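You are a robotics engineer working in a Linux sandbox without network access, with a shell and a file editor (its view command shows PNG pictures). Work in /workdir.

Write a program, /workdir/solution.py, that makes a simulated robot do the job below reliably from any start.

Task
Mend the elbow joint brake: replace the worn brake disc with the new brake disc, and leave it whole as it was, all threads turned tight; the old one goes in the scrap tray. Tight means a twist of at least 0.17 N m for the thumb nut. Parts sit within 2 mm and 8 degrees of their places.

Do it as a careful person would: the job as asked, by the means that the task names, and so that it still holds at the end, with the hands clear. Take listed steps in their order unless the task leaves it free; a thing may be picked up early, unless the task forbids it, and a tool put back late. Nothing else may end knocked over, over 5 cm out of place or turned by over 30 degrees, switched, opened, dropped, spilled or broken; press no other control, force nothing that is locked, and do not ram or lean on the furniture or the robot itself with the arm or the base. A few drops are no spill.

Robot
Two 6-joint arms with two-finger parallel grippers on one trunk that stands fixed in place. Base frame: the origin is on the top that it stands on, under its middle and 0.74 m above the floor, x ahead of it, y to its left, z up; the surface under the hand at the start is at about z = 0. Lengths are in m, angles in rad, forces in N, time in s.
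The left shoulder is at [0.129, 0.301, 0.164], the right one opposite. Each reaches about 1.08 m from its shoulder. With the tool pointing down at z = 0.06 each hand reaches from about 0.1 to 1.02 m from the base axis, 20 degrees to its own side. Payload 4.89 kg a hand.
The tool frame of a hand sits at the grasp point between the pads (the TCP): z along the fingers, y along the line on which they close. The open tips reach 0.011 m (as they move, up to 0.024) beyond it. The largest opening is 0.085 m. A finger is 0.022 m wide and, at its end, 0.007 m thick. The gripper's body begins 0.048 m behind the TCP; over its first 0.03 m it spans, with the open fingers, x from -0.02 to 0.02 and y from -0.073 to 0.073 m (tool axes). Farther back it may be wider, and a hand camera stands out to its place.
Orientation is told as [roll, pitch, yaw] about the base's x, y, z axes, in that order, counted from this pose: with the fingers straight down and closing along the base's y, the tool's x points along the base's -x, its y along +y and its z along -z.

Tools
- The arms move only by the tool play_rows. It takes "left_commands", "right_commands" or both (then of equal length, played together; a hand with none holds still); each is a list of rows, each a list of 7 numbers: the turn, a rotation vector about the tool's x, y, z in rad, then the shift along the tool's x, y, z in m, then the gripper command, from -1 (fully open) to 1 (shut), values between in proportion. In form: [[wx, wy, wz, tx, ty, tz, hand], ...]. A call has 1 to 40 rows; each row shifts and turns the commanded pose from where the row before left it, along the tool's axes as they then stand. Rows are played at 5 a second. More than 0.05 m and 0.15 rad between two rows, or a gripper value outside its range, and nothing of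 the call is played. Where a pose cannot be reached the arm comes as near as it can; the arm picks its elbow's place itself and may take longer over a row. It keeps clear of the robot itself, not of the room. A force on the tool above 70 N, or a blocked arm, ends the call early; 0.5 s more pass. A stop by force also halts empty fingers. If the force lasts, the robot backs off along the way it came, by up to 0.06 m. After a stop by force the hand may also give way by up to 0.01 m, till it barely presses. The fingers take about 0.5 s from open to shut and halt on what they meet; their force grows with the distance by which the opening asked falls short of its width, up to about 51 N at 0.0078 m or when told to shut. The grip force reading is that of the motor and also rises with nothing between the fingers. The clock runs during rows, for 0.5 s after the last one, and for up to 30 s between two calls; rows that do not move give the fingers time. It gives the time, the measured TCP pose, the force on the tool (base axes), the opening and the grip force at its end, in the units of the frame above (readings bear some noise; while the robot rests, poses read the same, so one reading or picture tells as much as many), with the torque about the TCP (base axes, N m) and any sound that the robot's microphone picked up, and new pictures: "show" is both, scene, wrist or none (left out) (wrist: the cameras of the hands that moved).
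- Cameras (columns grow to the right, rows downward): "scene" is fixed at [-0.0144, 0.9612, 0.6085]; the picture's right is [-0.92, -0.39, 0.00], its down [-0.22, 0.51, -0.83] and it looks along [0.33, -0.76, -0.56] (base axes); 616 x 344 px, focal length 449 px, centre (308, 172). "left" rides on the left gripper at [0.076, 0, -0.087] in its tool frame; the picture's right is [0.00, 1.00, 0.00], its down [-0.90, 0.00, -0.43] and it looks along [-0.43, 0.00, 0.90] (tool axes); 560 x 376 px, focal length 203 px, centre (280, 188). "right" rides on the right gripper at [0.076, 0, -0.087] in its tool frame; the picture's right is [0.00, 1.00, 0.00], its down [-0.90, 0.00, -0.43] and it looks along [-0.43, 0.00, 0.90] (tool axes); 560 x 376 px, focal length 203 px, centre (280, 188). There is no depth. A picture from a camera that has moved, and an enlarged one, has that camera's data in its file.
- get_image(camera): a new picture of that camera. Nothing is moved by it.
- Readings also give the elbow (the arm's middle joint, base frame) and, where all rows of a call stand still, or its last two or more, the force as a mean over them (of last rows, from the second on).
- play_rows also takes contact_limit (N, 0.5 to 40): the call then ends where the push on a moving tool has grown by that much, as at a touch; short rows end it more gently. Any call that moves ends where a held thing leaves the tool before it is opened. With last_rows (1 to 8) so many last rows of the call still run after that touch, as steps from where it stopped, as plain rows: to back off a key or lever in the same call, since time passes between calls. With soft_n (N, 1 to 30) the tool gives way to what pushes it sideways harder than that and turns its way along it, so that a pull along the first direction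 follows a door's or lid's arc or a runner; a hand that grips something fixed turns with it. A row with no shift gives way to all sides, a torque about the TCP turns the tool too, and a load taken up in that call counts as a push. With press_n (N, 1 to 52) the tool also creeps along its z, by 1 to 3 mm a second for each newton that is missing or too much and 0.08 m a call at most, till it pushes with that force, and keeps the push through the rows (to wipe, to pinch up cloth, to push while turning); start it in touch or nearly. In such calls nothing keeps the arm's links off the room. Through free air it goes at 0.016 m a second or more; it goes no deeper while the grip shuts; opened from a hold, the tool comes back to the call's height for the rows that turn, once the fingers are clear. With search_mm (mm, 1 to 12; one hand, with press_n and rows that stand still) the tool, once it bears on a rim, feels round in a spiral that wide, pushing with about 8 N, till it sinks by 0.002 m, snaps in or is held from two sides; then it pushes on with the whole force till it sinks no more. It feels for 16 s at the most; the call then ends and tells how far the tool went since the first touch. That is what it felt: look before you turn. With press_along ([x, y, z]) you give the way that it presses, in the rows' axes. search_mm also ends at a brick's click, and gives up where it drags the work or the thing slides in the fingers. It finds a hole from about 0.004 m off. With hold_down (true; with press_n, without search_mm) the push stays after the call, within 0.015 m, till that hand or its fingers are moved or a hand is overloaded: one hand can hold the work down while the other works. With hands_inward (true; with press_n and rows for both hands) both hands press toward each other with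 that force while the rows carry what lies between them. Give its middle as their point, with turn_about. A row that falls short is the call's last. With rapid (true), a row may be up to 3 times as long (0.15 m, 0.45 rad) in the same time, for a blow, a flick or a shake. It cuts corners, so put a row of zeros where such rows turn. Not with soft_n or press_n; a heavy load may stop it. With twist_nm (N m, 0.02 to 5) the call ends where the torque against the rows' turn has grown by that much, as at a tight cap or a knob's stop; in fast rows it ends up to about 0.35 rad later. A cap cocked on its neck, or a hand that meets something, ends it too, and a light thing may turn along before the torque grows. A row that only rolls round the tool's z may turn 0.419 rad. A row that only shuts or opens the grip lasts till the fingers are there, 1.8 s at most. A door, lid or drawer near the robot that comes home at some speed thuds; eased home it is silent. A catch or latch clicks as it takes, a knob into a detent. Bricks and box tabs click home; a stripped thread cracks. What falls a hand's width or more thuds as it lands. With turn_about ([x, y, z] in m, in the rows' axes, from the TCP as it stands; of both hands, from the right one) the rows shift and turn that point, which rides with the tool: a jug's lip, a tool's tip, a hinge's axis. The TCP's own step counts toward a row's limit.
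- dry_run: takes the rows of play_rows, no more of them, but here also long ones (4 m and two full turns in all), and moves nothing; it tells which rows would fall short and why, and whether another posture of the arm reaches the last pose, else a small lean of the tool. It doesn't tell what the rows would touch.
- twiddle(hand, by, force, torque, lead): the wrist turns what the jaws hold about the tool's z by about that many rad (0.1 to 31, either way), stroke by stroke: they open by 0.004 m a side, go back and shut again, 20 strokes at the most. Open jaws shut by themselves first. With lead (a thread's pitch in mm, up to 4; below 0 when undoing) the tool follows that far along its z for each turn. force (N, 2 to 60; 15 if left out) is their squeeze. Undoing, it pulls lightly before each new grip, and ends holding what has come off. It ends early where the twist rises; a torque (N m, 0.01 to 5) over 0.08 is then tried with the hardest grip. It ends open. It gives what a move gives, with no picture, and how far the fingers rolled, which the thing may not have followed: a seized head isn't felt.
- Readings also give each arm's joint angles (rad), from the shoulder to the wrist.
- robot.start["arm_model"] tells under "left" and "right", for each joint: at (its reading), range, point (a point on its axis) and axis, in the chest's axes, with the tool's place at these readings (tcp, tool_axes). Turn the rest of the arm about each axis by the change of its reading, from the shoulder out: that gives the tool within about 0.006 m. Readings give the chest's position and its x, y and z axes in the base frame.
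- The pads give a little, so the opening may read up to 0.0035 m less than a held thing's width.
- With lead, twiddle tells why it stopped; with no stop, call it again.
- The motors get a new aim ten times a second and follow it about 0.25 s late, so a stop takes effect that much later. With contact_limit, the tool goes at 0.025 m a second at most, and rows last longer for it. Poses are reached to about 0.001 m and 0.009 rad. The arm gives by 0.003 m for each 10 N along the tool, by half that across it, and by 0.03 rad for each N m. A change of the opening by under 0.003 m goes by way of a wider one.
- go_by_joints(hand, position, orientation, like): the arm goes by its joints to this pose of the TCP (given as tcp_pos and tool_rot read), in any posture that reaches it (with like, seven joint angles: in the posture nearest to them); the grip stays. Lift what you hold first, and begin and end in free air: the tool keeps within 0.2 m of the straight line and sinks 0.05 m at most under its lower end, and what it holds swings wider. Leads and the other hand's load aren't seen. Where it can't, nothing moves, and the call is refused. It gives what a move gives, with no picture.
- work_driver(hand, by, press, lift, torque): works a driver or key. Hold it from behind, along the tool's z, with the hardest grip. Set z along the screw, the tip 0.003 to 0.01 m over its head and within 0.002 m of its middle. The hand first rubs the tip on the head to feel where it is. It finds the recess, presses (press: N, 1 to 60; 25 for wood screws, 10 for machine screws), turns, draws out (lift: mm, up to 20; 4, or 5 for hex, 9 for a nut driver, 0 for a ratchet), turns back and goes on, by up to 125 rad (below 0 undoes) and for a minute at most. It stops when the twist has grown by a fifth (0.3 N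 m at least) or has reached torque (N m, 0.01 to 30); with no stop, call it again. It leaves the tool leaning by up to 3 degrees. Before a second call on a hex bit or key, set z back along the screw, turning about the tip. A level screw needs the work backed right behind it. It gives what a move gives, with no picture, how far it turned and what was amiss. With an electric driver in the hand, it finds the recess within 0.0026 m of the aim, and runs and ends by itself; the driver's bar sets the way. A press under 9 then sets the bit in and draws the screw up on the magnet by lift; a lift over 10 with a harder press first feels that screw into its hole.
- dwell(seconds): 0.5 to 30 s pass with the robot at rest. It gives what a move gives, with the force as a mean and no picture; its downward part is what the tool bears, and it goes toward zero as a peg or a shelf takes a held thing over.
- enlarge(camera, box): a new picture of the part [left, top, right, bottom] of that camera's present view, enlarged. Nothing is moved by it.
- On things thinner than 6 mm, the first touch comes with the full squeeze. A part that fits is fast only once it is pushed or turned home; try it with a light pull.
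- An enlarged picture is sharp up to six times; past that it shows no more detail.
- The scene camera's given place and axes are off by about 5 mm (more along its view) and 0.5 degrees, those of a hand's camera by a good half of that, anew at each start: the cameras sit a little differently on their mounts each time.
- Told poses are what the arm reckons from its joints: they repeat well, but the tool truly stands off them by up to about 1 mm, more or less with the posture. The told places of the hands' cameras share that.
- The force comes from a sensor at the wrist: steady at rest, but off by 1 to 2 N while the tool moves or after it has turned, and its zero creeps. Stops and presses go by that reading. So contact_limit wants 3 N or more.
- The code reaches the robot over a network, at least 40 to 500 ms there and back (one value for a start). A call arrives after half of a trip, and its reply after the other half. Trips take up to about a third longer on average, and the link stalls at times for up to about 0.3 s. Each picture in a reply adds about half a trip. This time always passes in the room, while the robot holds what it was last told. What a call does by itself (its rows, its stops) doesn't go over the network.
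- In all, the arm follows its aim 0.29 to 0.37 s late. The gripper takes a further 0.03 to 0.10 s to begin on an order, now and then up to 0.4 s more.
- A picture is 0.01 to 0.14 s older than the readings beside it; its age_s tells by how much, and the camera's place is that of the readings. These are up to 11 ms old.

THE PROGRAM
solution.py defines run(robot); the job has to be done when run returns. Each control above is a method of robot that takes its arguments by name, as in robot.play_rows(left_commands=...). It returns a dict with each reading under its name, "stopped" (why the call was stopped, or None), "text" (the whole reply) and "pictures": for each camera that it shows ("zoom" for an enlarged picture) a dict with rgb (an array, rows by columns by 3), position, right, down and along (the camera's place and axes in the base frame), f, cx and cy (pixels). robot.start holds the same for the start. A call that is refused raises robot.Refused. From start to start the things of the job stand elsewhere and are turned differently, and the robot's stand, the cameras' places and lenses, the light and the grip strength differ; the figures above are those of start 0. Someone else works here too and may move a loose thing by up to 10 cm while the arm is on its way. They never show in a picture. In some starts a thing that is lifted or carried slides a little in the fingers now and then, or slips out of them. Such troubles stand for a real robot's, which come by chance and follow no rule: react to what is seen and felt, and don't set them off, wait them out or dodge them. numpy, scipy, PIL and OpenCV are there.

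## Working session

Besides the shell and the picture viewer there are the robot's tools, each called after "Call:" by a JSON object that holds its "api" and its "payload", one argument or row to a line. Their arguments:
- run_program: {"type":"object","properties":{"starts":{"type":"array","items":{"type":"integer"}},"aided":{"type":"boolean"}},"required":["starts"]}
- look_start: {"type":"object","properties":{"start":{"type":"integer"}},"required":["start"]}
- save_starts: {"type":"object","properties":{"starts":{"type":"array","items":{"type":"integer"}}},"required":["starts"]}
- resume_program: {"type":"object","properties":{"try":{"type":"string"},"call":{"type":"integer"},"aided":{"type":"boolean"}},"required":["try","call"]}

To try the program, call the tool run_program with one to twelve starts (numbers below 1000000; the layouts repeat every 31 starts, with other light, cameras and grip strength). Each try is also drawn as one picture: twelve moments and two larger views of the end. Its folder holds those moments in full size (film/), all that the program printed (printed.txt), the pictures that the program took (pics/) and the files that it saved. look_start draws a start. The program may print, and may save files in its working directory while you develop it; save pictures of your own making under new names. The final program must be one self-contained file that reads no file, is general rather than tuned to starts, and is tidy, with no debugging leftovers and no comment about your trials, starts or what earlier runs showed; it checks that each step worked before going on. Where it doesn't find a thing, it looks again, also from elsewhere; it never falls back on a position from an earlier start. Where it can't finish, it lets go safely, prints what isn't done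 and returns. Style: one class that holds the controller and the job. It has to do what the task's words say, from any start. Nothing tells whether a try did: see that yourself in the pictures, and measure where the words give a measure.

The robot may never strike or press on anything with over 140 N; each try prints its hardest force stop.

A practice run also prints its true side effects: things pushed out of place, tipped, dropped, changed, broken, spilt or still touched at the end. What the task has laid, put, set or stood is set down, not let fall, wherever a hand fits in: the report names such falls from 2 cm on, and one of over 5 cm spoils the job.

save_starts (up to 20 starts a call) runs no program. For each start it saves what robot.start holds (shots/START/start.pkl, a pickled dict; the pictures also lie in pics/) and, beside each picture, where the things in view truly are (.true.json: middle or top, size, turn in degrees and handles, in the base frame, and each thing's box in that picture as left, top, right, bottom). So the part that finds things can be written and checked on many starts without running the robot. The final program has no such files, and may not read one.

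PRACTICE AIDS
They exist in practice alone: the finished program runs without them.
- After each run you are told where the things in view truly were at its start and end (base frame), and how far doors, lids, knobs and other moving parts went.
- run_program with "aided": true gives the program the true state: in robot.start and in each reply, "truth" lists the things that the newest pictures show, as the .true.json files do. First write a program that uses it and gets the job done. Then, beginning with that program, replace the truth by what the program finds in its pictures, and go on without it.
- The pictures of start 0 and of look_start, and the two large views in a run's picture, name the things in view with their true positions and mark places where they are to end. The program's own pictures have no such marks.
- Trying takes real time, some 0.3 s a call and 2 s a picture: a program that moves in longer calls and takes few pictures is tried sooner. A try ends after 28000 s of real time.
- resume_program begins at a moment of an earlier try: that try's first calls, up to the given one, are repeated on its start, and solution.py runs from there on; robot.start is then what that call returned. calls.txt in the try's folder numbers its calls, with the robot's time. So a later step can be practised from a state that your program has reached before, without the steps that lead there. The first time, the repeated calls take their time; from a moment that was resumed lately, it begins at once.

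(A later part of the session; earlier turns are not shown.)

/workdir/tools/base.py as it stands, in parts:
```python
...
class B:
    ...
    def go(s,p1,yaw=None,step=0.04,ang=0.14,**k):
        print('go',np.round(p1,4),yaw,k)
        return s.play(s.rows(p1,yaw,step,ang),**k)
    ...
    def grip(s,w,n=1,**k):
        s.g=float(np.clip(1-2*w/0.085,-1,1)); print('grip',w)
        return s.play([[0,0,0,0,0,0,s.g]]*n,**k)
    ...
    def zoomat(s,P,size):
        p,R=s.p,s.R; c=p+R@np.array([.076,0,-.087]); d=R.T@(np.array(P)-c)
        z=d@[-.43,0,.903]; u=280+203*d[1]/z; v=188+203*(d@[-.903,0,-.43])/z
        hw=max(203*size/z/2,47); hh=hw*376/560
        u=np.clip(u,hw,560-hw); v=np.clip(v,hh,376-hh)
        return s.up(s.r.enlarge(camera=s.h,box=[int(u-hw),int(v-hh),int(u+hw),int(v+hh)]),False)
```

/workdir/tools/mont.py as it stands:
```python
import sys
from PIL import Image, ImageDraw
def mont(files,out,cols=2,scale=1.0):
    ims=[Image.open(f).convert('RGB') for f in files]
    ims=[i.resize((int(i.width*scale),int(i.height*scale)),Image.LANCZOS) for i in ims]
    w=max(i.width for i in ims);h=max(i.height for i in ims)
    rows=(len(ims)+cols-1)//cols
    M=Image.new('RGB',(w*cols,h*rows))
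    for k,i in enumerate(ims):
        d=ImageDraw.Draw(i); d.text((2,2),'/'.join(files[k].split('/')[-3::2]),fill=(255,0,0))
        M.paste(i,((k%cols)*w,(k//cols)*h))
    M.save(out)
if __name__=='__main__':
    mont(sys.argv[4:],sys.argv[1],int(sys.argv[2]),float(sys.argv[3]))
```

```bash
cd /workdir; cat > tools/lg.sh <<'EOF'
cat $1/printed.txt | sed "s/the force on the tool changed.*/contact/; s/'size': [^]]*], //; s/the commanded pose.*//" | cut -c1-${2:-260}
EOF
sh tools/lg.sh runs/011_start0
```

```text
go [0.273  0.2752 0.081 ] None {'contact_limit': 8, 'show': 'wrist'}
    t=241.0 p=[0.2732, 0.2755, 0.0862] r=[0.004, -0.002, 1.573] F=[-0.8, 0.0, 1.3] T=[-0.05, -0.07, 0.02] w=0.0281 g=51.0 ["stopped in row 1 (right hand): contact
    T {'name': 'worn brake disc', 'centre': [0.273, 0.275, 0.058], 'yaw': -90.0, 'tilt': 0, 'foot_top_z': [0.05, 0.066]}
grip 0.045
    t=242.3 p=[0.2732, 0.2755, 0.0861] r=[0.004, -0.002, 1.573] F=[-0.7, 0.2, 0.8] T=[-0.03, -0.1, 0.03] w=0.0456 g=0.0 []
    T {'name': 'worn brake disc', 'centre': [0.273, 0.275, 0.058], 'yaw': -90.0, 'tilt': 0, 'foot_top_z': [0.05, 0.066]}
go [0.273  0.2752 0.14  ] None {}
    t=243.5 p=[0.2723, 0.2751, 0.1396] r=[-0.009, 0.003, 1.572] F=[-0.5, 0.3, 0.1] T=[-0.06, -0.05, 0.01] w=0.0456 g=0.0 []
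grip 0.075
    t=244.7 p=[0.2724, 0.2752, 0.1397] r=[-0.009, 0.003, 1.572] F=[-0.3, 0.2, 0.4] T=[-0.04, -0.04, 0.01] w=0.0756 g=0.1 []
go [0.15   0.2495 0.14  ] 1.573 {}
    t=246.2 p=[0.1498, 0.2493, 0.1399] r=[-0.01, 0.003, 1.572] F=[-0.3, -0.5, 0.6] T=[0.08, -0.02, 0.01] w=0.0756 g=0.1 []
go [0.15   0.2495 0.028 ] None {}
    t=247.6 p=[0.1482, 0.2499, 0.0361] r=[0.017, 0.0, 1.575] F=[-5.6, -2.4, 20.4] T=[-0.11, 0.93, 0.03] w=0.0775 g=10.4 []
grip 0
    t=249.6 p=[0.1512, 0.2533, 0.0475] r=[-0.007, -0.007, 1.574] F=[-1.1, 2.9, 42.4] T=[-0.44, 0.02, -0.02] w=0.0 g=41.0 []
go [0.15   0.2495 0.13  ] None {}
    t=250.8 p=[0.1501, 0.249, 0.0661] r=[-0.004, 0.002, 1.574] F=[-0.4, 0.1, 1.7] T=[-0.01, -0.05, 0.0] w=0.0 g=30.6 ['stopped in row 3 (right hand): the held thing left the tool; 
go [0.273  0.2752 0.13  ] None {'show': 'wrist'}
    t=252.4 p=[0.273, 0.2745, 0.129] r=[-0.002, 0.004, 1.574] F=[-0.6, -0.7, 0.5] T=[0.1, -0.09, 0.01] w=0.0 g=31.0 []
    T {'name': 'brake magnet', 'centre': [0.134, 0.225, 0.012], 'yaw': -97.0, 'tilt': 0, 'foot_top_z': [0.0, 0.024]}
===== 0 0 0
go [0.273  0.2752 0.112 ] 1.573 {}
    t=253.5 p=[0.2725, 0.275, 0.1106] r=[0.0, -0.004, 1.574] F=[-0.8, -0.1, 0.7] T=[0.01, -0.1, 0.01] w=0.0 g=31.3 []
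go [0.273  0.2752 0.08  ] None {'contact_limit': 10}
    t=255.6 p=[0.2727, 0.2753, 0.0895] r=[0.0, -0.005, 1.574] F=[0.4, -0.3, 1.1] T=[0.1, 0.06, 0.02] w=0.0 g=41.0 ["stopped in row 1 (right hand): contact
    t=257.9 p=[0.2727, 0.2752, 0.0894] r=[0.0, -0.004, 1.574] F=[0.0, -1.7, 7.2] T=[-0.04, 0.14, 0.0] w=0.0 g=40.3 []
go [0.2727 0.2752 0.112 ] None {}
    t=259.7 p=[0.2727, 0.2747, 0.1087] r=[-0.003, 0.003, 1.574] F=[-0.3, 0.0, -1.6] T=[0.0, -0.04, 0.0] w=0.0 g=31.3 []
===== 0.001 0 0
go [0.274  0.2752 0.112 ] 1.573 {}
    t=260.6 p=[0.2737, 0.2753, 0.1086] r=[-0.003, 0.003, 1.574] F=[-0.3, -0.1, -1.1] T=[0.0, -0.05, 0.0] w=0.0 g=31.1 []
go [0.274  0.2752 0.08  ] None {'contact_limit': 10}
    t=262.6 p=[0.2739, 0.2753, 0.0894] r=[-0.003, 0.003, 1.574] F=[0.4, -0.6, 2.6] T=[0.07, 0.04, 0.01] w=0.0 g=30.7 ["stopped in row 1 (right hand): contact
    t=265.0 p=[0.2739, 0.2753, 0.0894] r=[-0.003, 0.002, 1.574] F=[-0.4, -2.2, 7.5] T=[0.01, 0.09, 0.0] w=0.0 g=41.2 []
go [0.2739 0.2753 0.112 ] None {}
    t=266.8 p=[0.2736, 0.2749, 0.1089] r=[0.002, -0.003, 1.574] F=[0.3, -0.9, 0.6] T=[0.14, 0.04, -0.01] w=0.0 g=30.9 []
===== 0 0.001 0
go [0.273  0.2762 0.112 ] 1.573 {}
    t=267.7 p=[0.2731, 0.2761, 0.1091] r=[0.0, -0.003, 1.574] F=[0.4, -0.5, 0.9] T=[0.07, 0.05, -0.01] w=0.0 g=31.0 []
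go [0.273  0.2762 0.08  ] None {'contact_limit': 10}
    t=269.7 p=[0.2733, 0.2762, 0.0894] r=[0.002, -0.003, 1.574] F=[0.3, 0.4, 1.3] T=[0.0, 0.05, 0.02] w=0.0 g=40.9 ["stopped in row 1 (right hand): contact
    t=272.1 p=[0.2733, 0.2761, 0.0893] r=[0.0, -0.001, 1.574] F=[-0.9, -1.6, 8.8] T=[-0.11, 0.05, -0.01] w=0.0 g=40.5 []
go [0.2733 0.2761 0.112 ] None {}
    t=273.9 p=[0.2733, 0.276, 0.1084] r=[0.002, -0.003, 1.574] F=[-0.3, 0.3, -0.5] T=[-0.05, -0.04, 0.0] w=0.0 g=30.7 []
===== 0 -0.002 0
go [0.273  0.2732 0.112 ] 1.573 {}
    t=274.8 p=[0.2732, 0.2724, 0.108] r=[0.002, -0.003, 1.574] F=[0.0, 0.5, -0.2] T=[-0.06, 0.0, 0.0] w=0.0 g=30.9 []
go [0.273  0.2732 0.08  ] None {'contact_limit': 10}
    t=276.8 p=[0.2729, 0.2725, 0.0893] r=[0.002, -0.003, 1.574] F=[-0.4, -0.3, 1.7] T=[0.08, -0.08, 0.02] w=0.0 g=41.0 ["stopped in row 1 (right hand): contact
    t=279.2 p=[0.2729, 0.2725, 0.0893] r=[0.0, -0.001, 1.574] F=[-1.1, -2.1, 7.1] T=[0.0, -0.03, 0.02] w=0.0 g=40.9 []
go [0.2729 0.2725 0.112 ] None {}
    t=280.9 p=[0.2725, 0.2728, 0.1083] r=[0.002, -0.003, 1.574] F=[0.3, 0.1, -0.6] T=[-0.01, 0.04, 0.0] w=0.0 g=30.6 []
===== 0 0 2
go [0.273  0.2752 0.112 ] 1.6079065850398866 {}
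    t=281.9 p=[0.2729, 0.2751, 0.1085] r=[0.002, -0.004, 1.601] F=[-0.2, -0.4, -0.3] T=[0.05, -0.04, -0.01] w=0.0 g=30.6 []
go [0.273  0.2752 0.08  ] None {'contact_limit': 10}
    t=283.9 p=[0.2732, 0.2755, 0.0894] r=[0.002, -0.004, 1.601] F=[0.1, 0.4, 1.6] T=[-0.03, 0.05, 0.01] w=0.0 g=40.4 ["stopped in row 1 (right hand): contact
    t=286.2 p=[0.2732, 0.2755, 0.0894] r=[0.0, -0.002, 1.601] F=[-0.4, -1.2, 7.6] T=[-0.1, 0.09, 0.02] w=0.0 g=40.8 []
go [0.2732 0.2755 0.112 ] None {}
    t=288.0 p=[0.2731, 0.2755, 0.1087] r=[0.003, 0.005, 1.6] F=[0.4, 0.5, 0.1] T=[-0.07, 0.07, 0.01] w=0.0 g=31.3 []
===== 0 0 0
go [0.273  0.2752 0.112 ] 1.573 {}
    t=288.9 p=[0.2731, 0.2755, 0.1085] r=[0.005, 0.005, 1.576] F=[0.3, 0.0, -0.1] T=[-0.02, 0.05, 0.0] w=0.0 g=31.0 []
go [0.273  0.2752 0.08  ] None {'contact_limit': 10}
    t=290.9 p=[0.2728, 0.2751, 0.0896] r=[0.005, 0.005, 1.576] F=[-0.5, 0.0, 1.9] T=[0.01, -0.07, -0.01] w=0.0 g=30.7 ["stopped in row 1 (right hand): contact
    t=293.3 p=[0.2728, 0.2751, 0.0895] r=[0.004, 0.003, 1.576] F=[-1.1, -2.1, 7.1] T=[0.04, -0.04, 0.01] w=0.0 g=41.2 []
go [0.2728 0.2751 0.112 ] None {}
    t=295.1 p=[0.2727, 0.2748, 0.1089] r=[-0.003, 0.0, 1.576] F=[-0.2, 0.2, -0.2] T=[-0.02, -0.02, -0.01] w=0.0 g=31.2 []
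go [0.273  0.2752 0.08  ] 1.573 {'contact_limit': 10}
    t=297.0 p=[0.273, 0.2752, 0.0894] r=[-0.003, 0.0, 1.576] F=[-0.8, -0.1, 1.8] T=[0.02, -0.1, 0.01] w=0.0 g=30.9 ["stopped in row 1 (right hand): contact
grip 0.075
    t=298.4 p=[0.273, 0.2751, 0.0891] r=[-0.003, 0.0, 1.576] F=[-0.5, -0.3, 0.0] T=[0.03, -0.07, 0.02] w=0.0748 g=0.0 []
go [0.273  0.2752 0.14  ] None {'show': 'wrist'}
    t=299.6 p=[0.2731, 0.2754, 0.1405] r=[0.004, 0.0, 1.576] F=[-0.3, -0.4, 0.1] T=[0.06, -0.06, -0.01] w=0.0748 g=0.1 []
    T {'name': 'brake magnet', 'centre': [0.134, 0.225, 0.012], 'yaw': -97.0, 'tilt': 0, 'foot_top_z': [0.0, 0.024]}
    T {'name': 'thumb nut', 'centre': [0.37, 0.129, 0.008], 'yaw': -154.0, 'tilt': 0, 'foot_top_z': [0.0, 0.015]}
    T {'name': 'thumb nut', 'centre': [0.331, 0.131, 0.008], 'yaw': -156.0, 'tilt': 0, 'foot_top_z': [0.0, 0.015]}
grip 0.04
    t=300.8 p=[0.2732, 0.2753, 0.1403] r=[0.004, 0.0, 1.576] F=[-0.3, -0.2, 0.1] T=[0.02, -0.05, 0.0] w=0.04 g=0.0 []
go [0.331 0.131 0.14 ] 0 {}
    t=304.0 p=[0.3305, 0.1312, 0.1398] r=[0.002, 0.002, 0.0] F=[0.3, 1.1, -4.8] T=[-0.2, 0.24, -0.02] w=0.04 g=0.1 []
go [0.331 0.131 0.028] None {}
    t=305.4 p=[0.331, 0.1314, 0.0277] r=[0.0, 0.002, 0.002] F=[-0.6, 0.7, -4.2] T=[-0.14, 0.08, -0.02] w=0.04 g=0.1 []
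grip 0
    t=306.7 p=[0.3302, 0.1312, 0.0278] r=[0.0, 0.0, 0.002] F=[0.1, 0.1, -3.9] T=[-0.06, 0.21, -0.03] w=0.0228 g=51.2 []
go [0.331 0.131 0.14 ] None {}
    t=308.1 p=[0.3301, 0.1309, 0.1403] r=[0.0, 0.002, 0.002] F=[-0.4, 0.1, -4.9] T=[-0.05, 0.13, -0.04] w=0.0228 g=50.4 []
go [0.273  0.2392 0.125 ] None {'show': 'wrist'}
    t=309.7 p=[0.2723, 0.2397, 0.1246] r=[-0.002, 0.0, 0.001] F=[-0.6, 0.2, -4.8] T=[-0.07, 0.1, -0.01] w=0.0228 g=51.3 []
    T {'name': 'thumb nut', 'centre': [0.37, 0.129, 0.008], 'yaw': -154.0, 'tilt': 0, 'foot_top_z': [0.0, 0.015]}
    T {'name': 'thumb nut', 'centre': [0.273, 0.24, 0.104], 'yaw': -156.0, 'tilt': 1, 'foot_top_z': [0.097, 0.112]}
roll 4.0 0 {}
    t=312.5 p=[0.2726, 0.2393, 0.1246] r=[-0.002, -0.004, -2.288] F=[-0.5, -0.2, 1.5] T=[0.03, -0.14, 0.01] w=0.0228 g=51.4 []
go [0.273  0.2392 0.11  ] None {'contact_limit': 4, 'show': 'wrist'}
    t=314.0 p=[0.2735, 0.2396, 0.1161] r=[-0.003, -0.004, -2.281] F=[0.2, 0.1, 0.9] T=[0.06, 0.01, 0.01] w=0.0228 g=51.0 ["stopped in row 1 (right hand): contact
    T {'name': 'thumb nut', 'centre': [0.37, 0.129, 0.008], 'yaw': -154.0, 'tilt': 0, 'foot_top_z': [0.0, 0.015]}
    T {'name': 'thumb nut', 'centre': [0.273, 0.239, 0.096], 'yaw': 73.0, 'tilt': 0, 'foot_top_z': [0.088, 0.103]}
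    t=318.6 p=[0.2729, 0.2396, 0.115] r=[-0.003, 0.002, -1.737] F=[0.4, -1.6, 2.9] T=[-0.42, 0.62, -0.05] w=0.0228 g=50.8 []
    T {'name': 'thumb nut', 'centre': [0.37, 0.129, 0.008], 'yaw': -154.0, 'tilt': 0, 'foot_top_z': [0.0, 0.015]}
    T {'name': 'thumb nut', 'centre': [0.273, 0.239, 0.095], 'yaw': 104.0, 'tilt': 0, 'foot_top_z': [0.087, 0.102]}
go [0.2729 0.2396 0.117 ] None {'show': 'wrist'}
    t=319.7 p=[0.2729, 0.2397, 0.115] r=[0.0, -0.003, -1.737] F=[0.8, 0.0, -2.8] T=[-0.27, 0.73, -0.09] w=0.0228 g=50.5 []
    T {'name': 'thumb nut', 'centre': [0.37, 0.129, 0.008], 'yaw': -154.0, 'tilt': 0, 'foot_top_z': [0.0, 0.015]}
    T {'name': 'thumb nut', 'centre': [0.273, 0.239, 0.095], 'yaw': 104.0, 'tilt': 0, 'foot_top_z': [0.087, 0.103]}
go [0.2729 0.2396 0.115 ] None {}
    t=320.7 p=[0.2729, 0.2397, 0.1149] r=[0.0, -0.003, -1.739] F=[0.3, -1.2, 1.3] T=[-0.36, 0.75, -0.1] w=0.0228 g=50.6 []
grip 0.031
    t=322.3 p=[0.2729, 0.2397, 0.1149] r=[-0.002, -0.005, -1.739] F=[1.0, 1.1, -10.7] T=[-0.23, 0.57, -0.08] w=0.0307 g=0.1 []
roll 4.0 0 {}
    t=325.9 p=[0.2724, 0.2394, 0.1089] r=[0.003, -0.003, -2.281] F=[0.5, 0.0, -0.4] T=[0.0, 0.07, 0.01] w=0.0307 g=0.0 []
grip 0.019
    t=327.1 p=[0.2728, 0.2391, 0.1094] r=[0.003, -0.004, -2.283] F=[2.5, -1.4, -0.3] T=[-0.07, 0.07, 0.01] w=0.0228 g=15.3 []
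roll -1.8 -0.00092 {'twist_nm': 0.1, 'show': 'wrist'}
    t=331.2 p=[0.2732, 0.239, 0.1083] r=[0.0, -0.007, -1.804] F=[0.0, 1.3, -7.6] T=[-0.34, 0.44, -0.06] w=0.0228 g=15.6 []
    T {'name': 'thumb nut', 'centre': [0.37, 0.129, 0.008], 'yaw': -154.0, 'tilt': 0, 'foot_top_z': [0.0, 0.015]}
    T {'name': 'thumb nut', 'centre': [0.273, 0.239, 0.094], 'yaw': 133.0, 'tilt': 0, 'foot_top_z': [0.087, 0.102]}
grip 0.031
    t=332.5 p=[0.2732, 0.239, 0.1083] r=[0.0, -0.007, -1.804] F=[0.0, 1.9, -10.6] T=[-0.37, 0.43, -0.08] w=0.0307 g=0.0 []
roll 4.0 0 {}
    t=336.2 p=[0.2732, 0.2392, 0.108] r=[0.002, -0.001, -2.285] F=[-0.2, 0.2, 0.0] T=[-0.03, -0.03, 0.01] w=0.0307 g=0.1 []
grip 0.019
    t=337.4 p=[0.2733, 0.2391, 0.108] r=[0.002, -0.003, -2.287] F=[0.6, -1.1, 0.8] T=[0.03, -0.06, 0.0] w=0.0228 g=14.4 []
roll -1.8 -0.00092 {'twist_nm': 0.1, 'show': 'wrist'}
    t=341.6 p=[0.2727, 0.2391, 0.1071] r=[0.0, -0.003, -1.805] F=[0.7, 1.1, -8.3] T=[-0.31, 0.46, -0.05] w=0.0228 g=14.5 []
    T {'name': 'thumb nut', 'centre': [0.37, 0.129, 0.008], 'yaw': -154.0, 'tilt': 0, 'foot_top_z': [0.0, 0.015]}
    T {'name': 'thumb nut', 'centre': [0.273, 0.239, 0.093], 'yaw': 161.0, 'tilt': 0, 'foot_top_z': [0.086, 0.101]}
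grip 0.031
    t=342.8 p=[0.2727, 0.239, 0.1058] r=[0.0, -0.003, -1.806] F=[0.4, 1.0, -11.0] T=[-0.22, 0.48, -0.08] w=0.0307 g=0.0 []
roll 4.0 0 {}
    t=346.6 p=[0.2726, 0.2389, 0.1059] r=[0.004, 0.002, -2.285] F=[0.0, 0.2, 0.2] T=[-0.01, 0.03, 0.01] w=0.0307 g=0.0 []
grip 0.019
    t=347.7 p=[0.2727, 0.2389, 0.106] r=[0.003, 0.002, -2.288] F=[0.2, -0.2, 0.4] T=[0.01, -0.03, -0.01] w=0.0228 g=17.2 []
roll -1.8 -0.00092 {'twist_nm': 0.1, 'show': 'wrist'}
    t=351.5 p=[0.2729, 0.2389, 0.1051] r=[0.002, -0.003, -1.803] F=[0.9, 1.5, -10.5] T=[-0.31, 0.51, -0.1] w=0.0228 g=16.9 []
    T {'name': 'thumb nut', 'centre': [0.37, 0.129, 0.008], 'yaw': -154.0, 'tilt': 0, 'foot_top_z': [0.0, 0.015]}
    T {'name': 'thumb nut', 'centre': [0.273, 0.239, 0.092], 'yaw': -171.0, 'tilt': 0, 'foot_top_z': [0.085, 0.1]}
grip 0.031
    t=352.8 p=[0.2729, 0.2389, 0.1051] r=[0.002, -0.003, -1.801] F=[0.2, 1.3, -10.9] T=[-0.29, 0.45, -0.08] w=0.0312 g=0.1 []
roll 4.0 0 {}
    t=356.5 p=[0.2727, 0.2392, 0.1047] r=[0.004, -0.003, -2.285] F=[0.4, -0.3, -0.1] T=[0.04, 0.06, 0.0] w=0.0312 g=0.1 []
grip 0.019
    t=357.7 p=[0.2731, 0.239, 0.1049] r=[0.004, -0.003, -2.286] F=[1.7, -1.1, 0.1] T=[-0.04, 0.02, -0.01] w=0.0228 g=12.6 []
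roll -1.8 -0.00092 {'twist_nm': 0.1, 'show': 'wrist'}
    t=361.8 p=[0.273, 0.2388, 0.1039] r=[-0.003, -0.002, -1.805] F=[0.6, 0.9, -9.7] T=[-0.19, 0.48, -0.07] w=0.0228 g=13.5 []
    T {'name': 'thumb nut', 'centre': [0.37, 0.129, 0.008], 'yaw': -154.0, 'tilt': 0, 'foot_top_z': [0.0, 0.015]}
    T {'name': 'thumb nut', 'centre': [0.273, 0.239, 0.091], 'yaw': -142.0, 'tilt': 0, 'foot_top_z': [0.084, 0.099]}
grip 0.031
    t=363.1 p=[0.273, 0.2388, 0.1038] r=[-0.004, -0.002, -1.803] F=[0.5, 1.0, -9.9] T=[-0.22, 0.49, -0.09] w=0.0307 g=0.1 []
roll 4.0 0 {}
    t=366.9 p=[0.2725, 0.2391, 0.1029] r=[0.001, 0.0, -2.283] F=[-0.1, -0.2, 0.9] T=[0.04, -0.02, 0.02] w=0.0307 g=0.0 []
grip 0.019
    t=368.0 p=[0.2728, 0.2389, 0.1031] r=[0.001, 0.0, -2.285] F=[1.3, -1.1, 0.8] T=[0.01, -0.03, 0.0] w=0.0228 g=15.8 []
roll -1.8 -0.00092 {'twist_nm': 0.1, 'show': 'wrist'}
    t=372.2 p=[0.273, 0.2387, 0.1022] r=[-0.002, -0.004, -1.803] F=[0.7, 1.1, -10.2] T=[-0.26, 0.52, -0.06] w=0.0228 g=15.6 []
    T {'name': 'thumb nut', 'centre': [0.37, 0.129, 0.008], 'yaw': -154.0, 'tilt': 0, 'foot_top_z': [0.0, 0.015]}
    T {'name': 'thumb nut', 'centre': [0.273, 0.239, 0.09], 'yaw': -114.0, 'tilt': 0, 'foot_top_z': [0.083, 0.098]}
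grip 0.031
    t=373.4 p=[0.273, 0.2387, 0.1021] r=[-0.002, -0.004, -1.803] F=[0.5, 1.0, -10.3] T=[-0.25, 0.49, -0.09] w=0.0307 g=0.1 []
roll 4.0 0 {}
    t=377.2 p=[0.2726, 0.2389, 0.1017] r=[0.004, 0.0, -2.286] F=[0.8, -0.3, -0.3] T=[0.04, 0.11, 0.0] w=0.0307 g=0.1 []
grip 0.019
    t=378.4 p=[0.2729, 0.2387, 0.1018] r=[0.004, 0.0, -2.288] F=[1.5, -1.3, 0.2] T=[0.05, 0.03, 0.02] w=0.0228 g=15.5 []
roll -1.8 -0.00092 {'twist_nm': 0.1, 'show': 'wrist'}
    t=382.9 p=[0.2729, 0.2386, 0.1004] r=[-0.002, -0.005, -1.798] F=[-0.1, 1.3, -10.1] T=[-0.27, 0.43, -0.01] w=0.0228 g=15.6 []
    T {'name': 'thumb nut', 'centre': [0.37, 0.129, 0.008], 'yaw': -154.0, 'tilt': 0, 'foot_top_z': [0.0, 0.015]}
    T {'name': 'thumb nut', 'centre': [0.273, 0.239, 0.09], 'yaw': 87.0, 'tilt': 0, 'foot_top_z': [0.082, 0.097]}
grip 0.031
    t=384.2 p=[0.2729, 0.2386, 0.1004] r=[-0.002, -0.005, -1.806] F=[0.2, 1.3, -10.4] T=[-0.28, 0.47, -0.09] w=0.0307 g=0.0 []
roll 4.0 0 {}
    t=387.9 p=[0.2724, 0.2391, 0.1] r=[0.002, -0.003, -2.281] F=[0.4, 0.3, 0.2] T=[-0.03, 0.06, 0.0] w=0.0307 g=0.0 []
grip 0.019
    t=389.1 p=[0.2729, 0.2387, 0.1002] r=[0.004, -0.002, -2.283] F=[1.9, -1.6, 0.7] T=[-0.04, -0.04, -0.01] w=0.0228 g=14.7 []
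roll -1.8 -0.00092 {'twist_nm': 0.1, 'show': 'wrist'}
    t=390.2 p=[0.2729, 0.2386, 0.1001] r=[0.004, -0.004, -2.558] F=[0.6, -0.5, 0.1] T=[0.06, 0.07, -0.04] w=0.0228 g=18.1 ['stopped in row 3 (right hand): the torque grew by the amount asked; 
    T {'name': 'thumb nut', 'centre': [0.37, 0.129, 0.008], 'yaw': -154.0, 'tilt': 0, 'foot_top_z': [0.0, 0.015]}
    T {'name': 'thumb nut', 'centre': [0.273, 0.239, 0.09], 'yaw': 87.0, 'tilt': 0, 'foot_top_z': [0.082, 0.097]}
    t=401.8 p=[0.2729, 0.2386, 0.1001] r=[0.002, -0.003, -2.755] F=[0.1, -0.2, 0.1] T=[0.04, -0.02, 0.0] w=0.0331 g=0.0 ['fingers rolled: 0.0', 'strokes: 2', 'stopped: the twist at the wrist rose to the torque asked for']
    t=None p=None r=None F=None T=None w=None g=None ['taken']
    T {'name': 'thumb nut', 'centre': [0.37, 0.129, 0.008], 'yaw': -154.0, 'tilt': 0, 'foot_top_z': [0.0, 0.015]}
    T {'name': 'thumb nut', 'centre': [0.273, 0.239, 0.09], 'yaw': 74.0, 'tilt': 0, 'foot_top_z': [0.082, 0.097]}
```

```bash
cd /workdir; python3 tools/mont.py v/b.png 4 0.85 shots/{1,2,3,4,5,6,7,8,9,10,11,12,13,14,15,16,17,18,19}/pics/000_right.png shots/8/pics/000_left.png; for s in 1 2 3 4 5 6 7 8 9; do cat shots/$s/pics/000_right.json; echo; done
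```

```text
{"position": [0.3949, 0.0619, 0.3741], "right": [-0.0009, 1.0, -0.001], "down": [0.9026, 0.0012, 0.4307], "along": [0.4307, -0.0005, -0.9026], "f": 203.2, "cx": 280.0, "cy": 188.0, "age_s": 0.048}
{"position": [0.3905, 0.0894, 0.4141], "right": [-0.0004, 1.0, -0.0], "down": [0.9027, 0.0005, 0.4303], "along": [0.4303, 0.0002, -0.9027], "f": 203.2, "cx": 280.0, "cy": 188.0, "age_s": 0.092}
{"position": [0.3117, 0.01, 0.4551], "right": [-0.0025, 1.0, -0.0003], "down": [0.9028, 0.0023, 0.4302], "along": [0.4302, 0.0008, -0.9028], "f": 203.2, "cx": 280.0, "cy": 188.0, "age_s": 0.026}
{"position": [0.3102, 0.0369, 0.4645], "right": [-0.0005, 1.0, -0.0003], "down": [0.9025, 0.0006, 0.4307], "along": [0.4307, -0.0001, -0.9025], "f": 203.2, "cx": 280.0, "cy": 188.0, "age_s": 0.029}
{"position": [0.3108, 0.0325, 0.4681], "right": [-0.0007, 1.0, 0.0004], "down": [0.902, 0.0004, 0.4316], "along": [0.4316, 0.0006, -0.902], "f": 203.2, "cx": 280.0, "cy": 188.0, "age_s": 0.036}
{"position": [0.3894, 0.0871, 0.391], "right": [-0.0015, 1.0, 0.0008], "down": [0.9032, 0.0009, 0.4292], "along": [0.4292, 0.0014, -0.9032], "f": 203.2, "cx": 280.0, "cy": 188.0, "age_s": 0.092}
{"position": [0.3089, 0.0535, 0.4662], "right": [-0.002, 1.0, 0.0011], "down": [0.9028, 0.0013, 0.4299], "along": [0.4299, 0.0019, -0.9028], "f": 203.2, "cx": 280.0, "cy": 188.0, "age_s": 0.049}
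{"position": [0.3976, 0.0017, 0.4229], "right": [-0.0038, 1.0, 0.0018], "down": [0.9032, 0.0027, 0.4292], "along": [0.4292, 0.0033, -0.9032], "f": 203.2, "cx": 280.0, "cy": 188.0, "age_s": 0.123}
{"position": [0.3084, 0.0528, 0.4519], "right": [0.0012, 1.0, 0.001], "down": [0.9031, -0.0015, 0.4294], "along": [0.4294, 0.0004, -0.9031], "f": 203.2, "cx": 280.0, "cy": 188.0, "age_s": 0.05}
```

View /workdir/v/b.png

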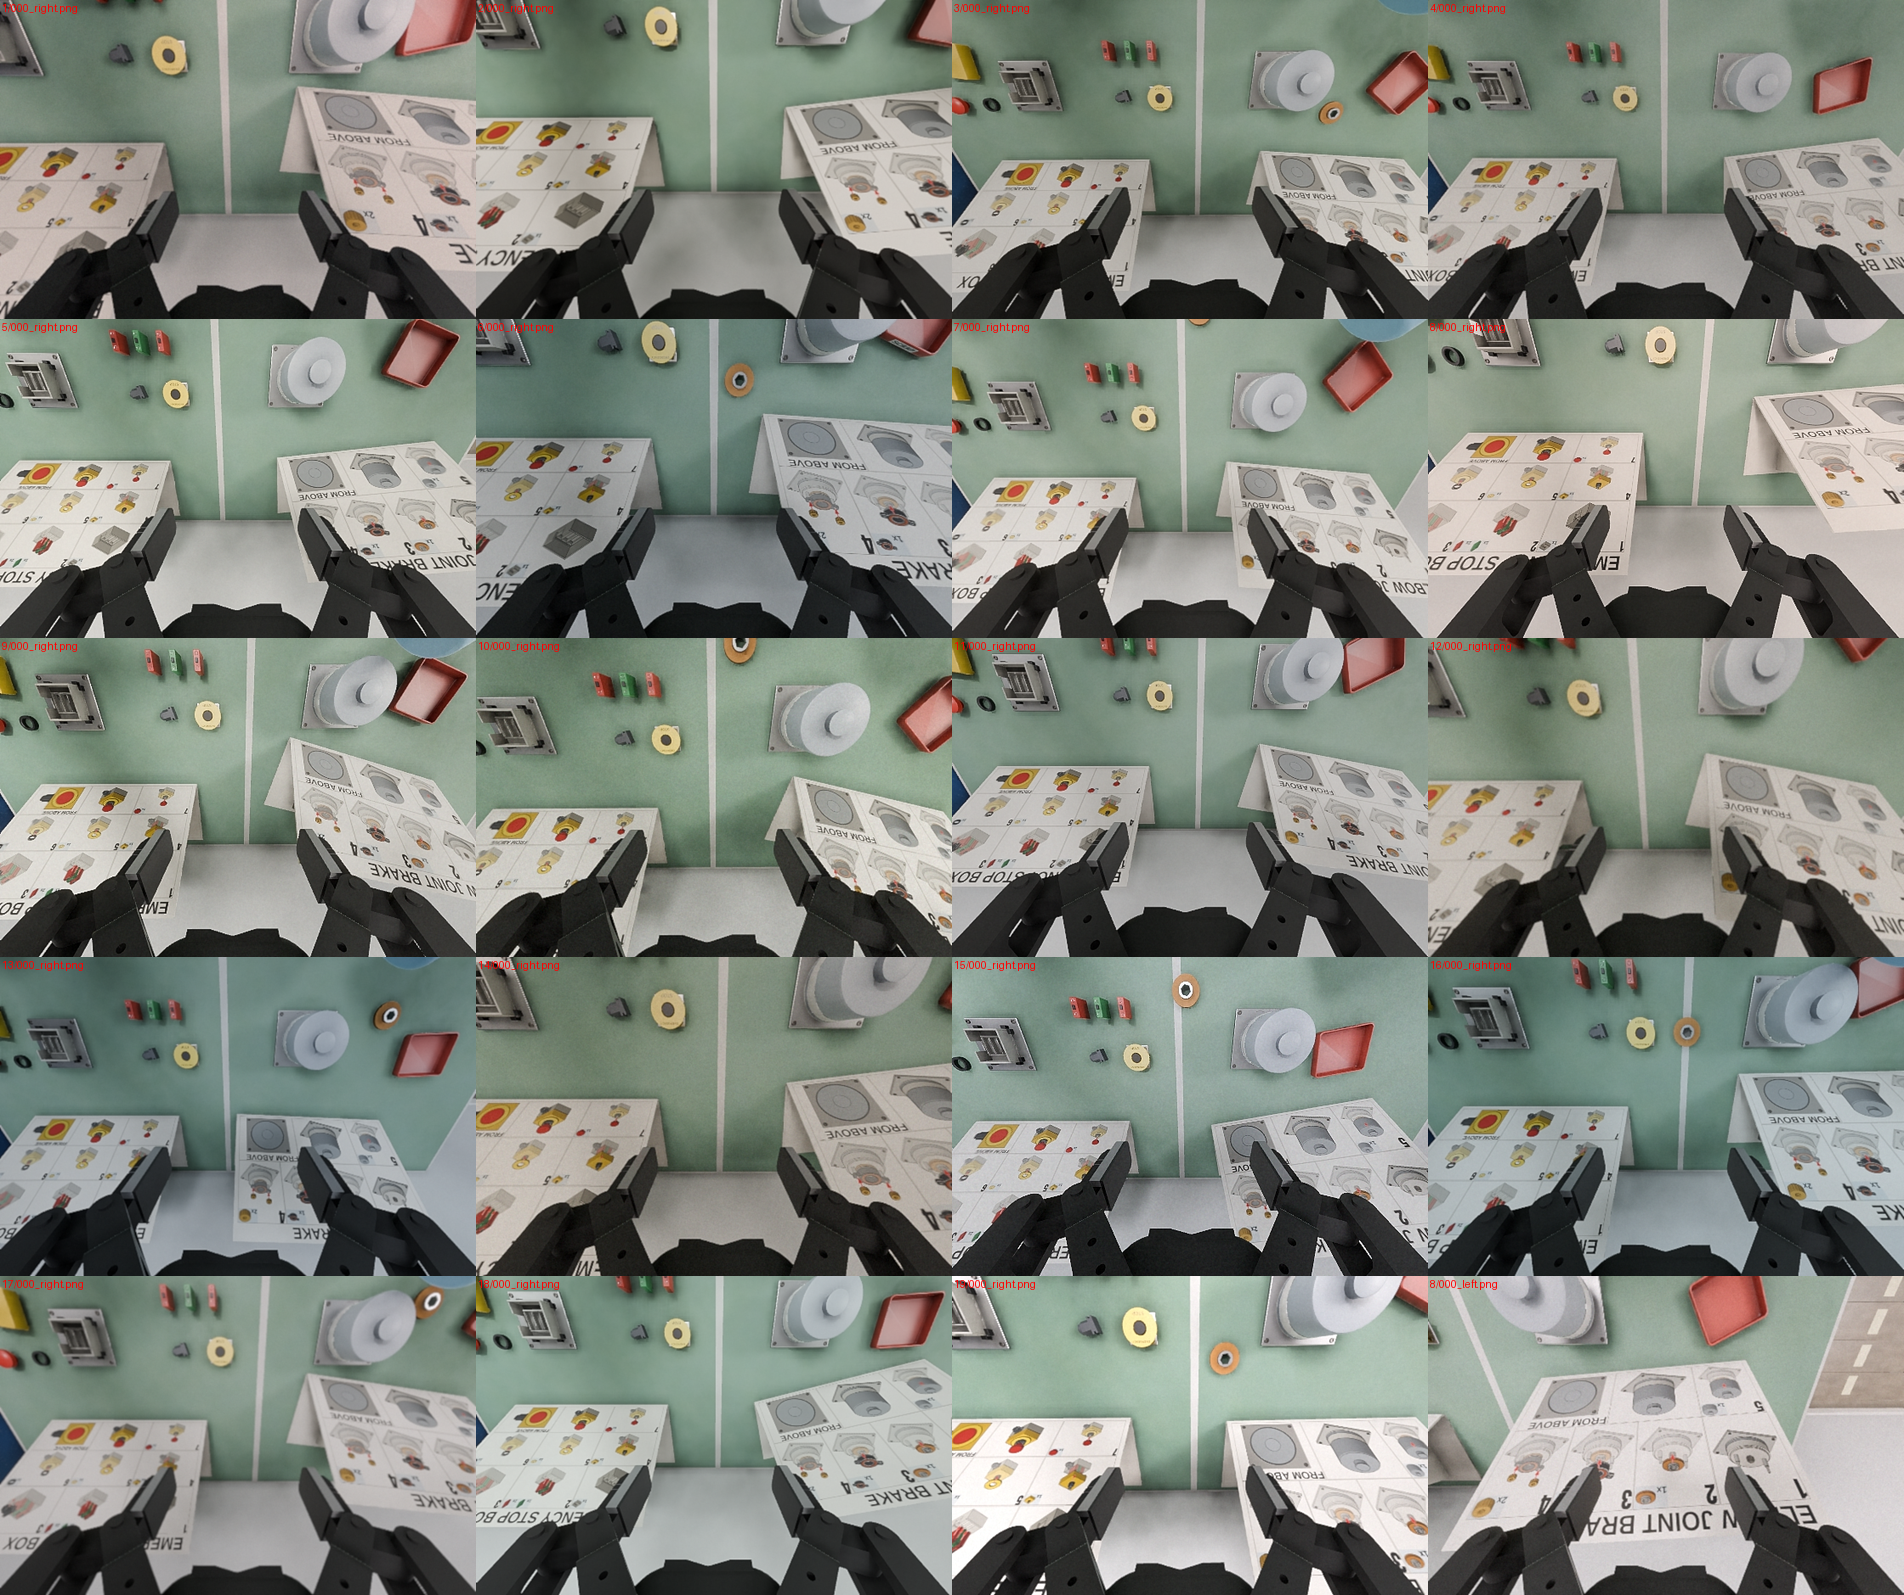

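```bash
cd /workdir; cat tools/base.py > solution.py; cat >> solution.py <<'EOF'
def run(robot):
    b=B(robot); C=np.array([.273,.275,0]); out={}
    def shot(name,P,size):
        z=b.zoomat(P,size)['pictures']['zoom']; out.setdefault(name,[]).append(z)
    def around(name,P,size,zs,yaws=(-1.6,0,1.57,3.14),off=0.0):
        for i,y in enumerate(yaws):
            o=off[i] if hasattr(off,'__len__') else off
            b.go([P[0]+o*np.cos(y),P[1]+o*np.sin(y),zs[i%len(zs)]],y,ang=.149); shot(name,P,size)
    b.go(C+[0,0,.105]); shot('worn_hand',b.p+[0,0,-.017],.07)
    b.go(C+[0,0,.16])
    around('bare',C+[0,0,.06],.17,[.16],off=[.06,.076,.05,.07])
    around('bare_close',C+[0,0,.066],.04,[.14],yaws=(3.14,1.57,0),off=[.05,.076,.06])
    b.go(C+[0,0,.14],1.573); b.go(C+[0,0,.081],contact_limit=8); b.grip(.085); b.go(C+[0,0,.14])
    around('worn',C+[0,0,.06],.12,[.13,.14],yaws=(1.57,3.14,0,-1.6),off=[0,.05,0,-.03])
    around('magnet',np.array([.15,.25,.024]),.14,[.13,.11],yaws=(0,1.57,3.14),off=[0,.05,0])
    around('nut',np.array([.331,.131,.015]),.04,[.10,.08],yaws=(3.14,1.57,0),off=[0,.05,0])
    around('cover',np.array([.171,.13,.06]),.18,[.14,.16],yaws=(0,1.57,3.14),off=[0,.05,0])
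    b.go([.25,.33,.15],3.14)
    around('new',np.array([.227,.371,.01]),.09,[.12,.13],yaws=(3.14,2.2,1.2),off=[0,.05,0])
    pickle.dump(out,open('views.pkl','wb'))
EOF
```

```text
(no output)
```

Call:
{"api": "resume_program", "payload": {
  "try": "009_start0",
  "call": 118,
  "aided": true
}}

```text
start 0: the program ran to its end; ended at 321 s after 54 calls; force stops 0; side effects: none; picture: runs/012_start0/film.png
truly, at the start (base frame, m): new brake disc middle [0.227, 0.371, 0.008], turned 138.0 degrees; joint cover middle [0.273, 0.275, 0.083], turned -90.0 degrees; scrap top [0.292, 0.519, 0.004], turned -69.0 degrees; leaflet middle [0.499, 0.394, 0.133], turned -97.0 degrees; legend plate middle [0.308, -0.01, 0.018], turned -90.0 degrees; red contact block middle [0.213, -0.02, 0.022], turned -90.0 degrees; cable gland middle [0.306, -0.102, 0.01], turned -75.0 degrees; green contact block middle [0.213, -0.065, 0.022], turned -90.0 degrees; red contact block middle [0.213, -0.11, 0.022], turned -90.0 degrees; scrap tray middle [0.292, 0.519, 0.011], turned -69.0 degrees; leaflet middle [0.572, -0.265, 0.133], turned -90.0 degrees
truly, at the end (base frame, m): new brake disc middle [0.227, 0.371, 0.008], turned 138.0 degrees; brake magnet middle [0.15, 0.249, 0.012], turned -90.0 degrees; joint cover middle [0.118, 0.079, 0.039], turned -89.0 degrees; worn brake disc middle [0.273, 0.275, 0.058], turned -93.0 degrees; scrap top [0.292, 0.519, 0.004], turned -69.0 degrees; scrap tray middle [0.292, 0.519, 0.011], turned -69.0 degrees; leaflet middle [0.499, 0.394, 0.133], turned -97.0 degrees
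7, -0.3, 0.1] T=[0.03, -0.1, 0.01] w=0.0848 g=0.0 []
go [0.223  0.2751 0.14  ] 3.14 {}
    t=277.2 p=[0.2239, 0.2755, 0.1406] r=[0.005, 0.002, 3.135] F=[0.1, -0.5, 1.3] T=[0.08, -0.06, 0.02] w=0.0848 g=0.0 []
go [0.273 0.275 0.13 ] 0 {}
    t=282.6 p=[0.2742, 0.2751, 0.1295] r=[-0.003, 0.005, -0.003] F=[-0.5, 0.7, -4.4] T=[-0.16, 0.1, -0.03] w=0.0848 g=0.1 []
go [0.2739 0.305  0.14  ] -1.6 {}
    t=285.8 p=[0.2748, 0.3054, 0.1389] r=[-0.004, -0.007, -1.606] F=[0.3, 0.4, -9.6] T=[-0.14, 0.41, -0.07] w=0.0848 g=0.1 []
go [0.15 0.25 0.13] 0 {}
    t=289.0 p=[0.1502, 0.2506, 0.1289] r=[-0.002, -0.002, -0.002] F=[0.0, 0.1, -4.9] T=[-0.06, 0.17, -0.03] w=0.0848 g=0.0 []
go [0.15 0.3  0.11] 1.57 {}
    t=292.2 p=[0.1507, 0.3004, 0.1092] r=[0.001, 0.002, 1.569] F=[0.4, -0.8, -0.3] T=[0.1, 0.06, -0.01] w=0.0848 g=0.1 []
go [0.15 0.25 0.13] 3.14 {}
    t=295.4 p=[0.1506, 0.2505, 0.1292] r=[-0.002, 0.0, 3.138] F=[-0.7, -0.4, 1.7] T=[0.06, -0.18, 0.01] w=0.0848 g=0.2 []
go [0.331 0.131 0.1  ] 3.14 {}
    t=297.6 p=[0.331, 0.1299, 0.0991] r=[0.002, -0.003, 3.136] F=[-0.7, -0.4, 1.5] T=[0.04, -0.17, 0.02] w=0.0848 g=0.0 []
go [0.331 0.181 0.08 ] 1.57 {}
    t=300.8 p=[0.331, 0.181, 0.0792] r=[0.004, 0.007, 1.564] F=[-0.9, 0.0, -0.5] T=[-0.01, -0.13, 0.0] w=0.0848 g=0.3 []
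go [0.331 0.131 0.1  ] 0 {}
    t=304.0 p=[0.3311, 0.1308, 0.0997] r=[0.0, 0.002, -0.004] F=[0.1, 1.0, -5.2] T=[-0.21, 0.21, -0.04] w=0.0848 g=0.1 []
go [0.171 0.13  0.14 ] 0 {}
    t=306.1 p=[0.171, 0.1303, 0.1397] r=[0.0, 0.0, -0.002] F=[0.0, 0.1, -4.0] T=[-0.06, 0.18, -0.04] w=0.0848 g=0.1 []
go [0.171 0.18  0.16 ] 1.57 {}
    t=309.3 p=[0.1712, 0.1808, 0.1594] r=[-0.002, 0.003, 1.566] F=[-0.5, -0.5, 0.1] T=[0.05, -0.09, -0.02] w=0.0848 g=0.0 []
go [0.171 0.13  0.14 ] 3.14 {}
    t=312.5 p=[0.1711, 0.1302, 0.1399] r=[0.005, 0.002, 3.136] F=[-0.8, -0.2, 1.7] T=[0.03, -0.17, 0.02] w=0.0848 g=0.1 []
go [0.25 0.33 0.15] 3.14 {}
    t=314.7 p=[0.251, 0.3303, 0.149] r=[0.005, -0.003, 3.135] F=[-0.8, -0.5, 2.0] T=[0.09, -0.19, 0.01] w=0.0848 g=0.1 []
go [0.227 0.371 0.12 ] 3.14 {}
    t=315.9 p=[0.2278, 0.3716, 0.1186] r=[0.005, -0.002, 3.135] F=[-1.0, -0.9, 2.1] T=[0.13, -0.22, 0.01] w=0.0848 g=0.0 []
go [0.1976 0.4114 0.13  ] 2.2 {}
    t=318.3 p=[0.1992, 0.4124, 0.1291] r=[0.002, 0.004, 2.194] F=[-0.6, -0.4, 0.4] T=[0.06, -0.14, 0.01] w=0.0848 g=0.2 []
go [0.227 0.371 0.12 ] 1.2 {}
    t=320.6 p=[0.2283, 0.3712, 0.1193] r=[0.003, 0.0, 1.194] F=[-0.6, 0.1, -0.7] T=[-0.05, -0.05, -0.01] w=0.0848 g=0.0 []
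```

```bash
cd /workdir; cat tools/base.py > solution.py; cat >> solution.py <<'EOF'
def run(robot):
    b=B(robot); C=np.array([.273,.275,0]); out={}
    def shot(name,P,size):
        z=b.zoomat(P,size)['pictures']['zoom']; out.setdefault(name,[]).append(z)
    for y,z,o,s in [(0,.125,0,0),(0,.25,.076,0),(-1.6,.125,0,0),(-1.6,.14,.06,.05),(0,.14,.06,-.06),(1.57,.125,0,0),(1.57,.22,0,.06),(3.14,.125,0,0),(3.14,.15,.076,0),(3.9,.125,-.02,0)]:
        b.go(C+[o*np.cos(y)-s*np.sin(y),o*np.sin(y)+s*np.cos(y),z],y,ang=.149); shot('ring',C+[0,0,.085],.125)
    pickle.dump(out,open('views.pkl','wb'))
EOF
```

```text
(no output)
```

Call:
{"api": "resume_program", "payload": {
  "try": "004_start0",
  "call": 17,
  "aided": true
}}

```text
start 0: the program ran to its end; ended at 54 s after 20 calls; force stops 0; side effects: none; picture: runs/013_start0/film.png
truly, at the start (base frame, m): new brake disc middle [0.227, 0.371, 0.008], turned 138.0 degrees; joint cover middle [0.273, 0.275, 0.083], turned -90.0 degrees; scrap top [0.292, 0.519, 0.004], turned -69.0 degrees; leaflet middle [0.499, 0.394, 0.133], turned -97.0 degrees; legend plate middle [0.308, -0.01, 0.018], turned -90.0 degrees; red contact block middle [0.213, -0.02, 0.022], turned -90.0 degrees; cable gland middle [0.306, -0.102, 0.01], turned -75.0 degrees; green contact block middle [0.213, -0.065, 0.022], turned -90.0 degrees; red contact block middle [0.213, -0.11, 0.022], turned -90.0 degrees; scrap tray middle [0.292, 0.519, 0.011], turned -69.0 degrees; leaflet middle [0.572, -0.265, 0.133], turned -90.0 degrees
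truly, at the end (base frame, m): new brake disc middle [0.227, 0.371, 0.008], turned 138.0 degrees; brake magnet middle [0.273, 0.275, 0.07], turned -90.0 degrees; thumb nut middle [0.273, 0.311, 0.09], turned -90.0 degrees; thumb nut middle [0.273, 0.239, 0.09], turned -90.0 degrees; joint cover middle [0.171, 0.13, 0.039], turned -90.0 degrees; worn brake disc middle [0.273, 0.275, 0.058], turned -90.0 degrees; scrap top [0.292, 0.519, 0.004], turned -69.0 degrees; leaflet middle [0.499, 0.394, 0.133], turned -97.0 degrees; scrap tray middle [0.292, 0.519, 0.011], turned -69.0 degrees; legend plate middle [0.308, -0.01, 0.018], turned -90.0 degrees; red contact block middle [0.213, -0.02, 0.022], turned -90.0 degrees; red contact block middle [0.213, -0.11, 0.022], turned -90.0 degrees
go [0.273 0.275 0.125] 0 {}
    t=31.9 p=[0.273, 0.2753, 0.1245] r=[-0.004, -0.002, 0.007] F=[-0.2, 0.1, -0.1] T=[-0.02, -0.03, -0.01] w=0.0852 g=0.1 []
go [0.349 0.275 0.25 ] 0 {}
    t=33.7 p=[0.3486, 0.2754, 0.2497] r=[-0.002, 0.0, 0.009] F=[0.1, 0.2, -0.5] T=[-0.04, 0.01, -0.02] w=0.0852 g=0.0 []
go [0.273 0.275 0.125] -1.6 {}
    t=36.9 p=[0.2729, 0.2752, 0.1241] r=[0.0, -0.007, -1.595] F=[0.5, 0.7, -4.6] T=[-0.13, 0.24, -0.05] w=0.0852 g=0.0 []
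go [0.3212 0.2136 0.14  ] -1.6 {}
    t=38.3 p=[0.3211, 0.2142, 0.1397] r=[-0.001, -0.002, -1.592] F=[0.2, 1.1, -4.7] T=[-0.2, 0.2, -0.05] w=0.0852 g=0.1 []
go [0.333 0.215 0.14 ] 0 {}
    t=41.5 p=[0.3334, 0.2157, 0.1396] r=[0.0, -0.003, 0.005] F=[-0.7, 0.1, -0.2] T=[-0.02, -0.11, -0.02] w=0.0852 g=0.1 []
go [0.273 0.275 0.125] 1.57 {}
    t=44.7 p=[0.2725, 0.2749, 0.1235] r=[-0.005, 0.002, 1.576] F=[-0.3, -1.0, 4.3] T=[0.2, -0.21, 0.02] w=0.0852 g=0.1 []
go [0.213 0.275 0.22 ] 1.57 {}
    t=46.3 p=[0.212, 0.2745, 0.219] r=[-0.007, 0.0, 1.572] F=[0.2, -1.0, 4.3] T=[0.19, -0.14, 0.01] w=0.0852 g=0.0 []
go [0.273 0.275 0.125] 3.14 {}
    t=49.5 p=[0.2726, 0.275, 0.124] r=[0.002, 0.002, -3.138] F=[-0.2, -0.2, 6.4] T=[0.09, -0.27, 0.05] w=0.0852 g=0.0 []
go [0.197  0.2751 0.15  ] 3.14 {}
    t=51.0 p=[0.1968, 0.2746, 0.1495] r=[0.002, 0.005, -3.142] F=[0.0, -0.3, 6.4] T=[0.1, -0.23, 0.03] w=0.0852 g=0.0 []
go [0.2875 0.2888 0.125 ] 3.9 {}
    t=53.2 p=[0.2876, 0.2885, 0.1243] r=[0.002, -0.005, -2.381] F=[-0.7, -0.7, 6.2] T=[0.13, -0.36, 0.01] w=0.0852 g=0.1 []
```

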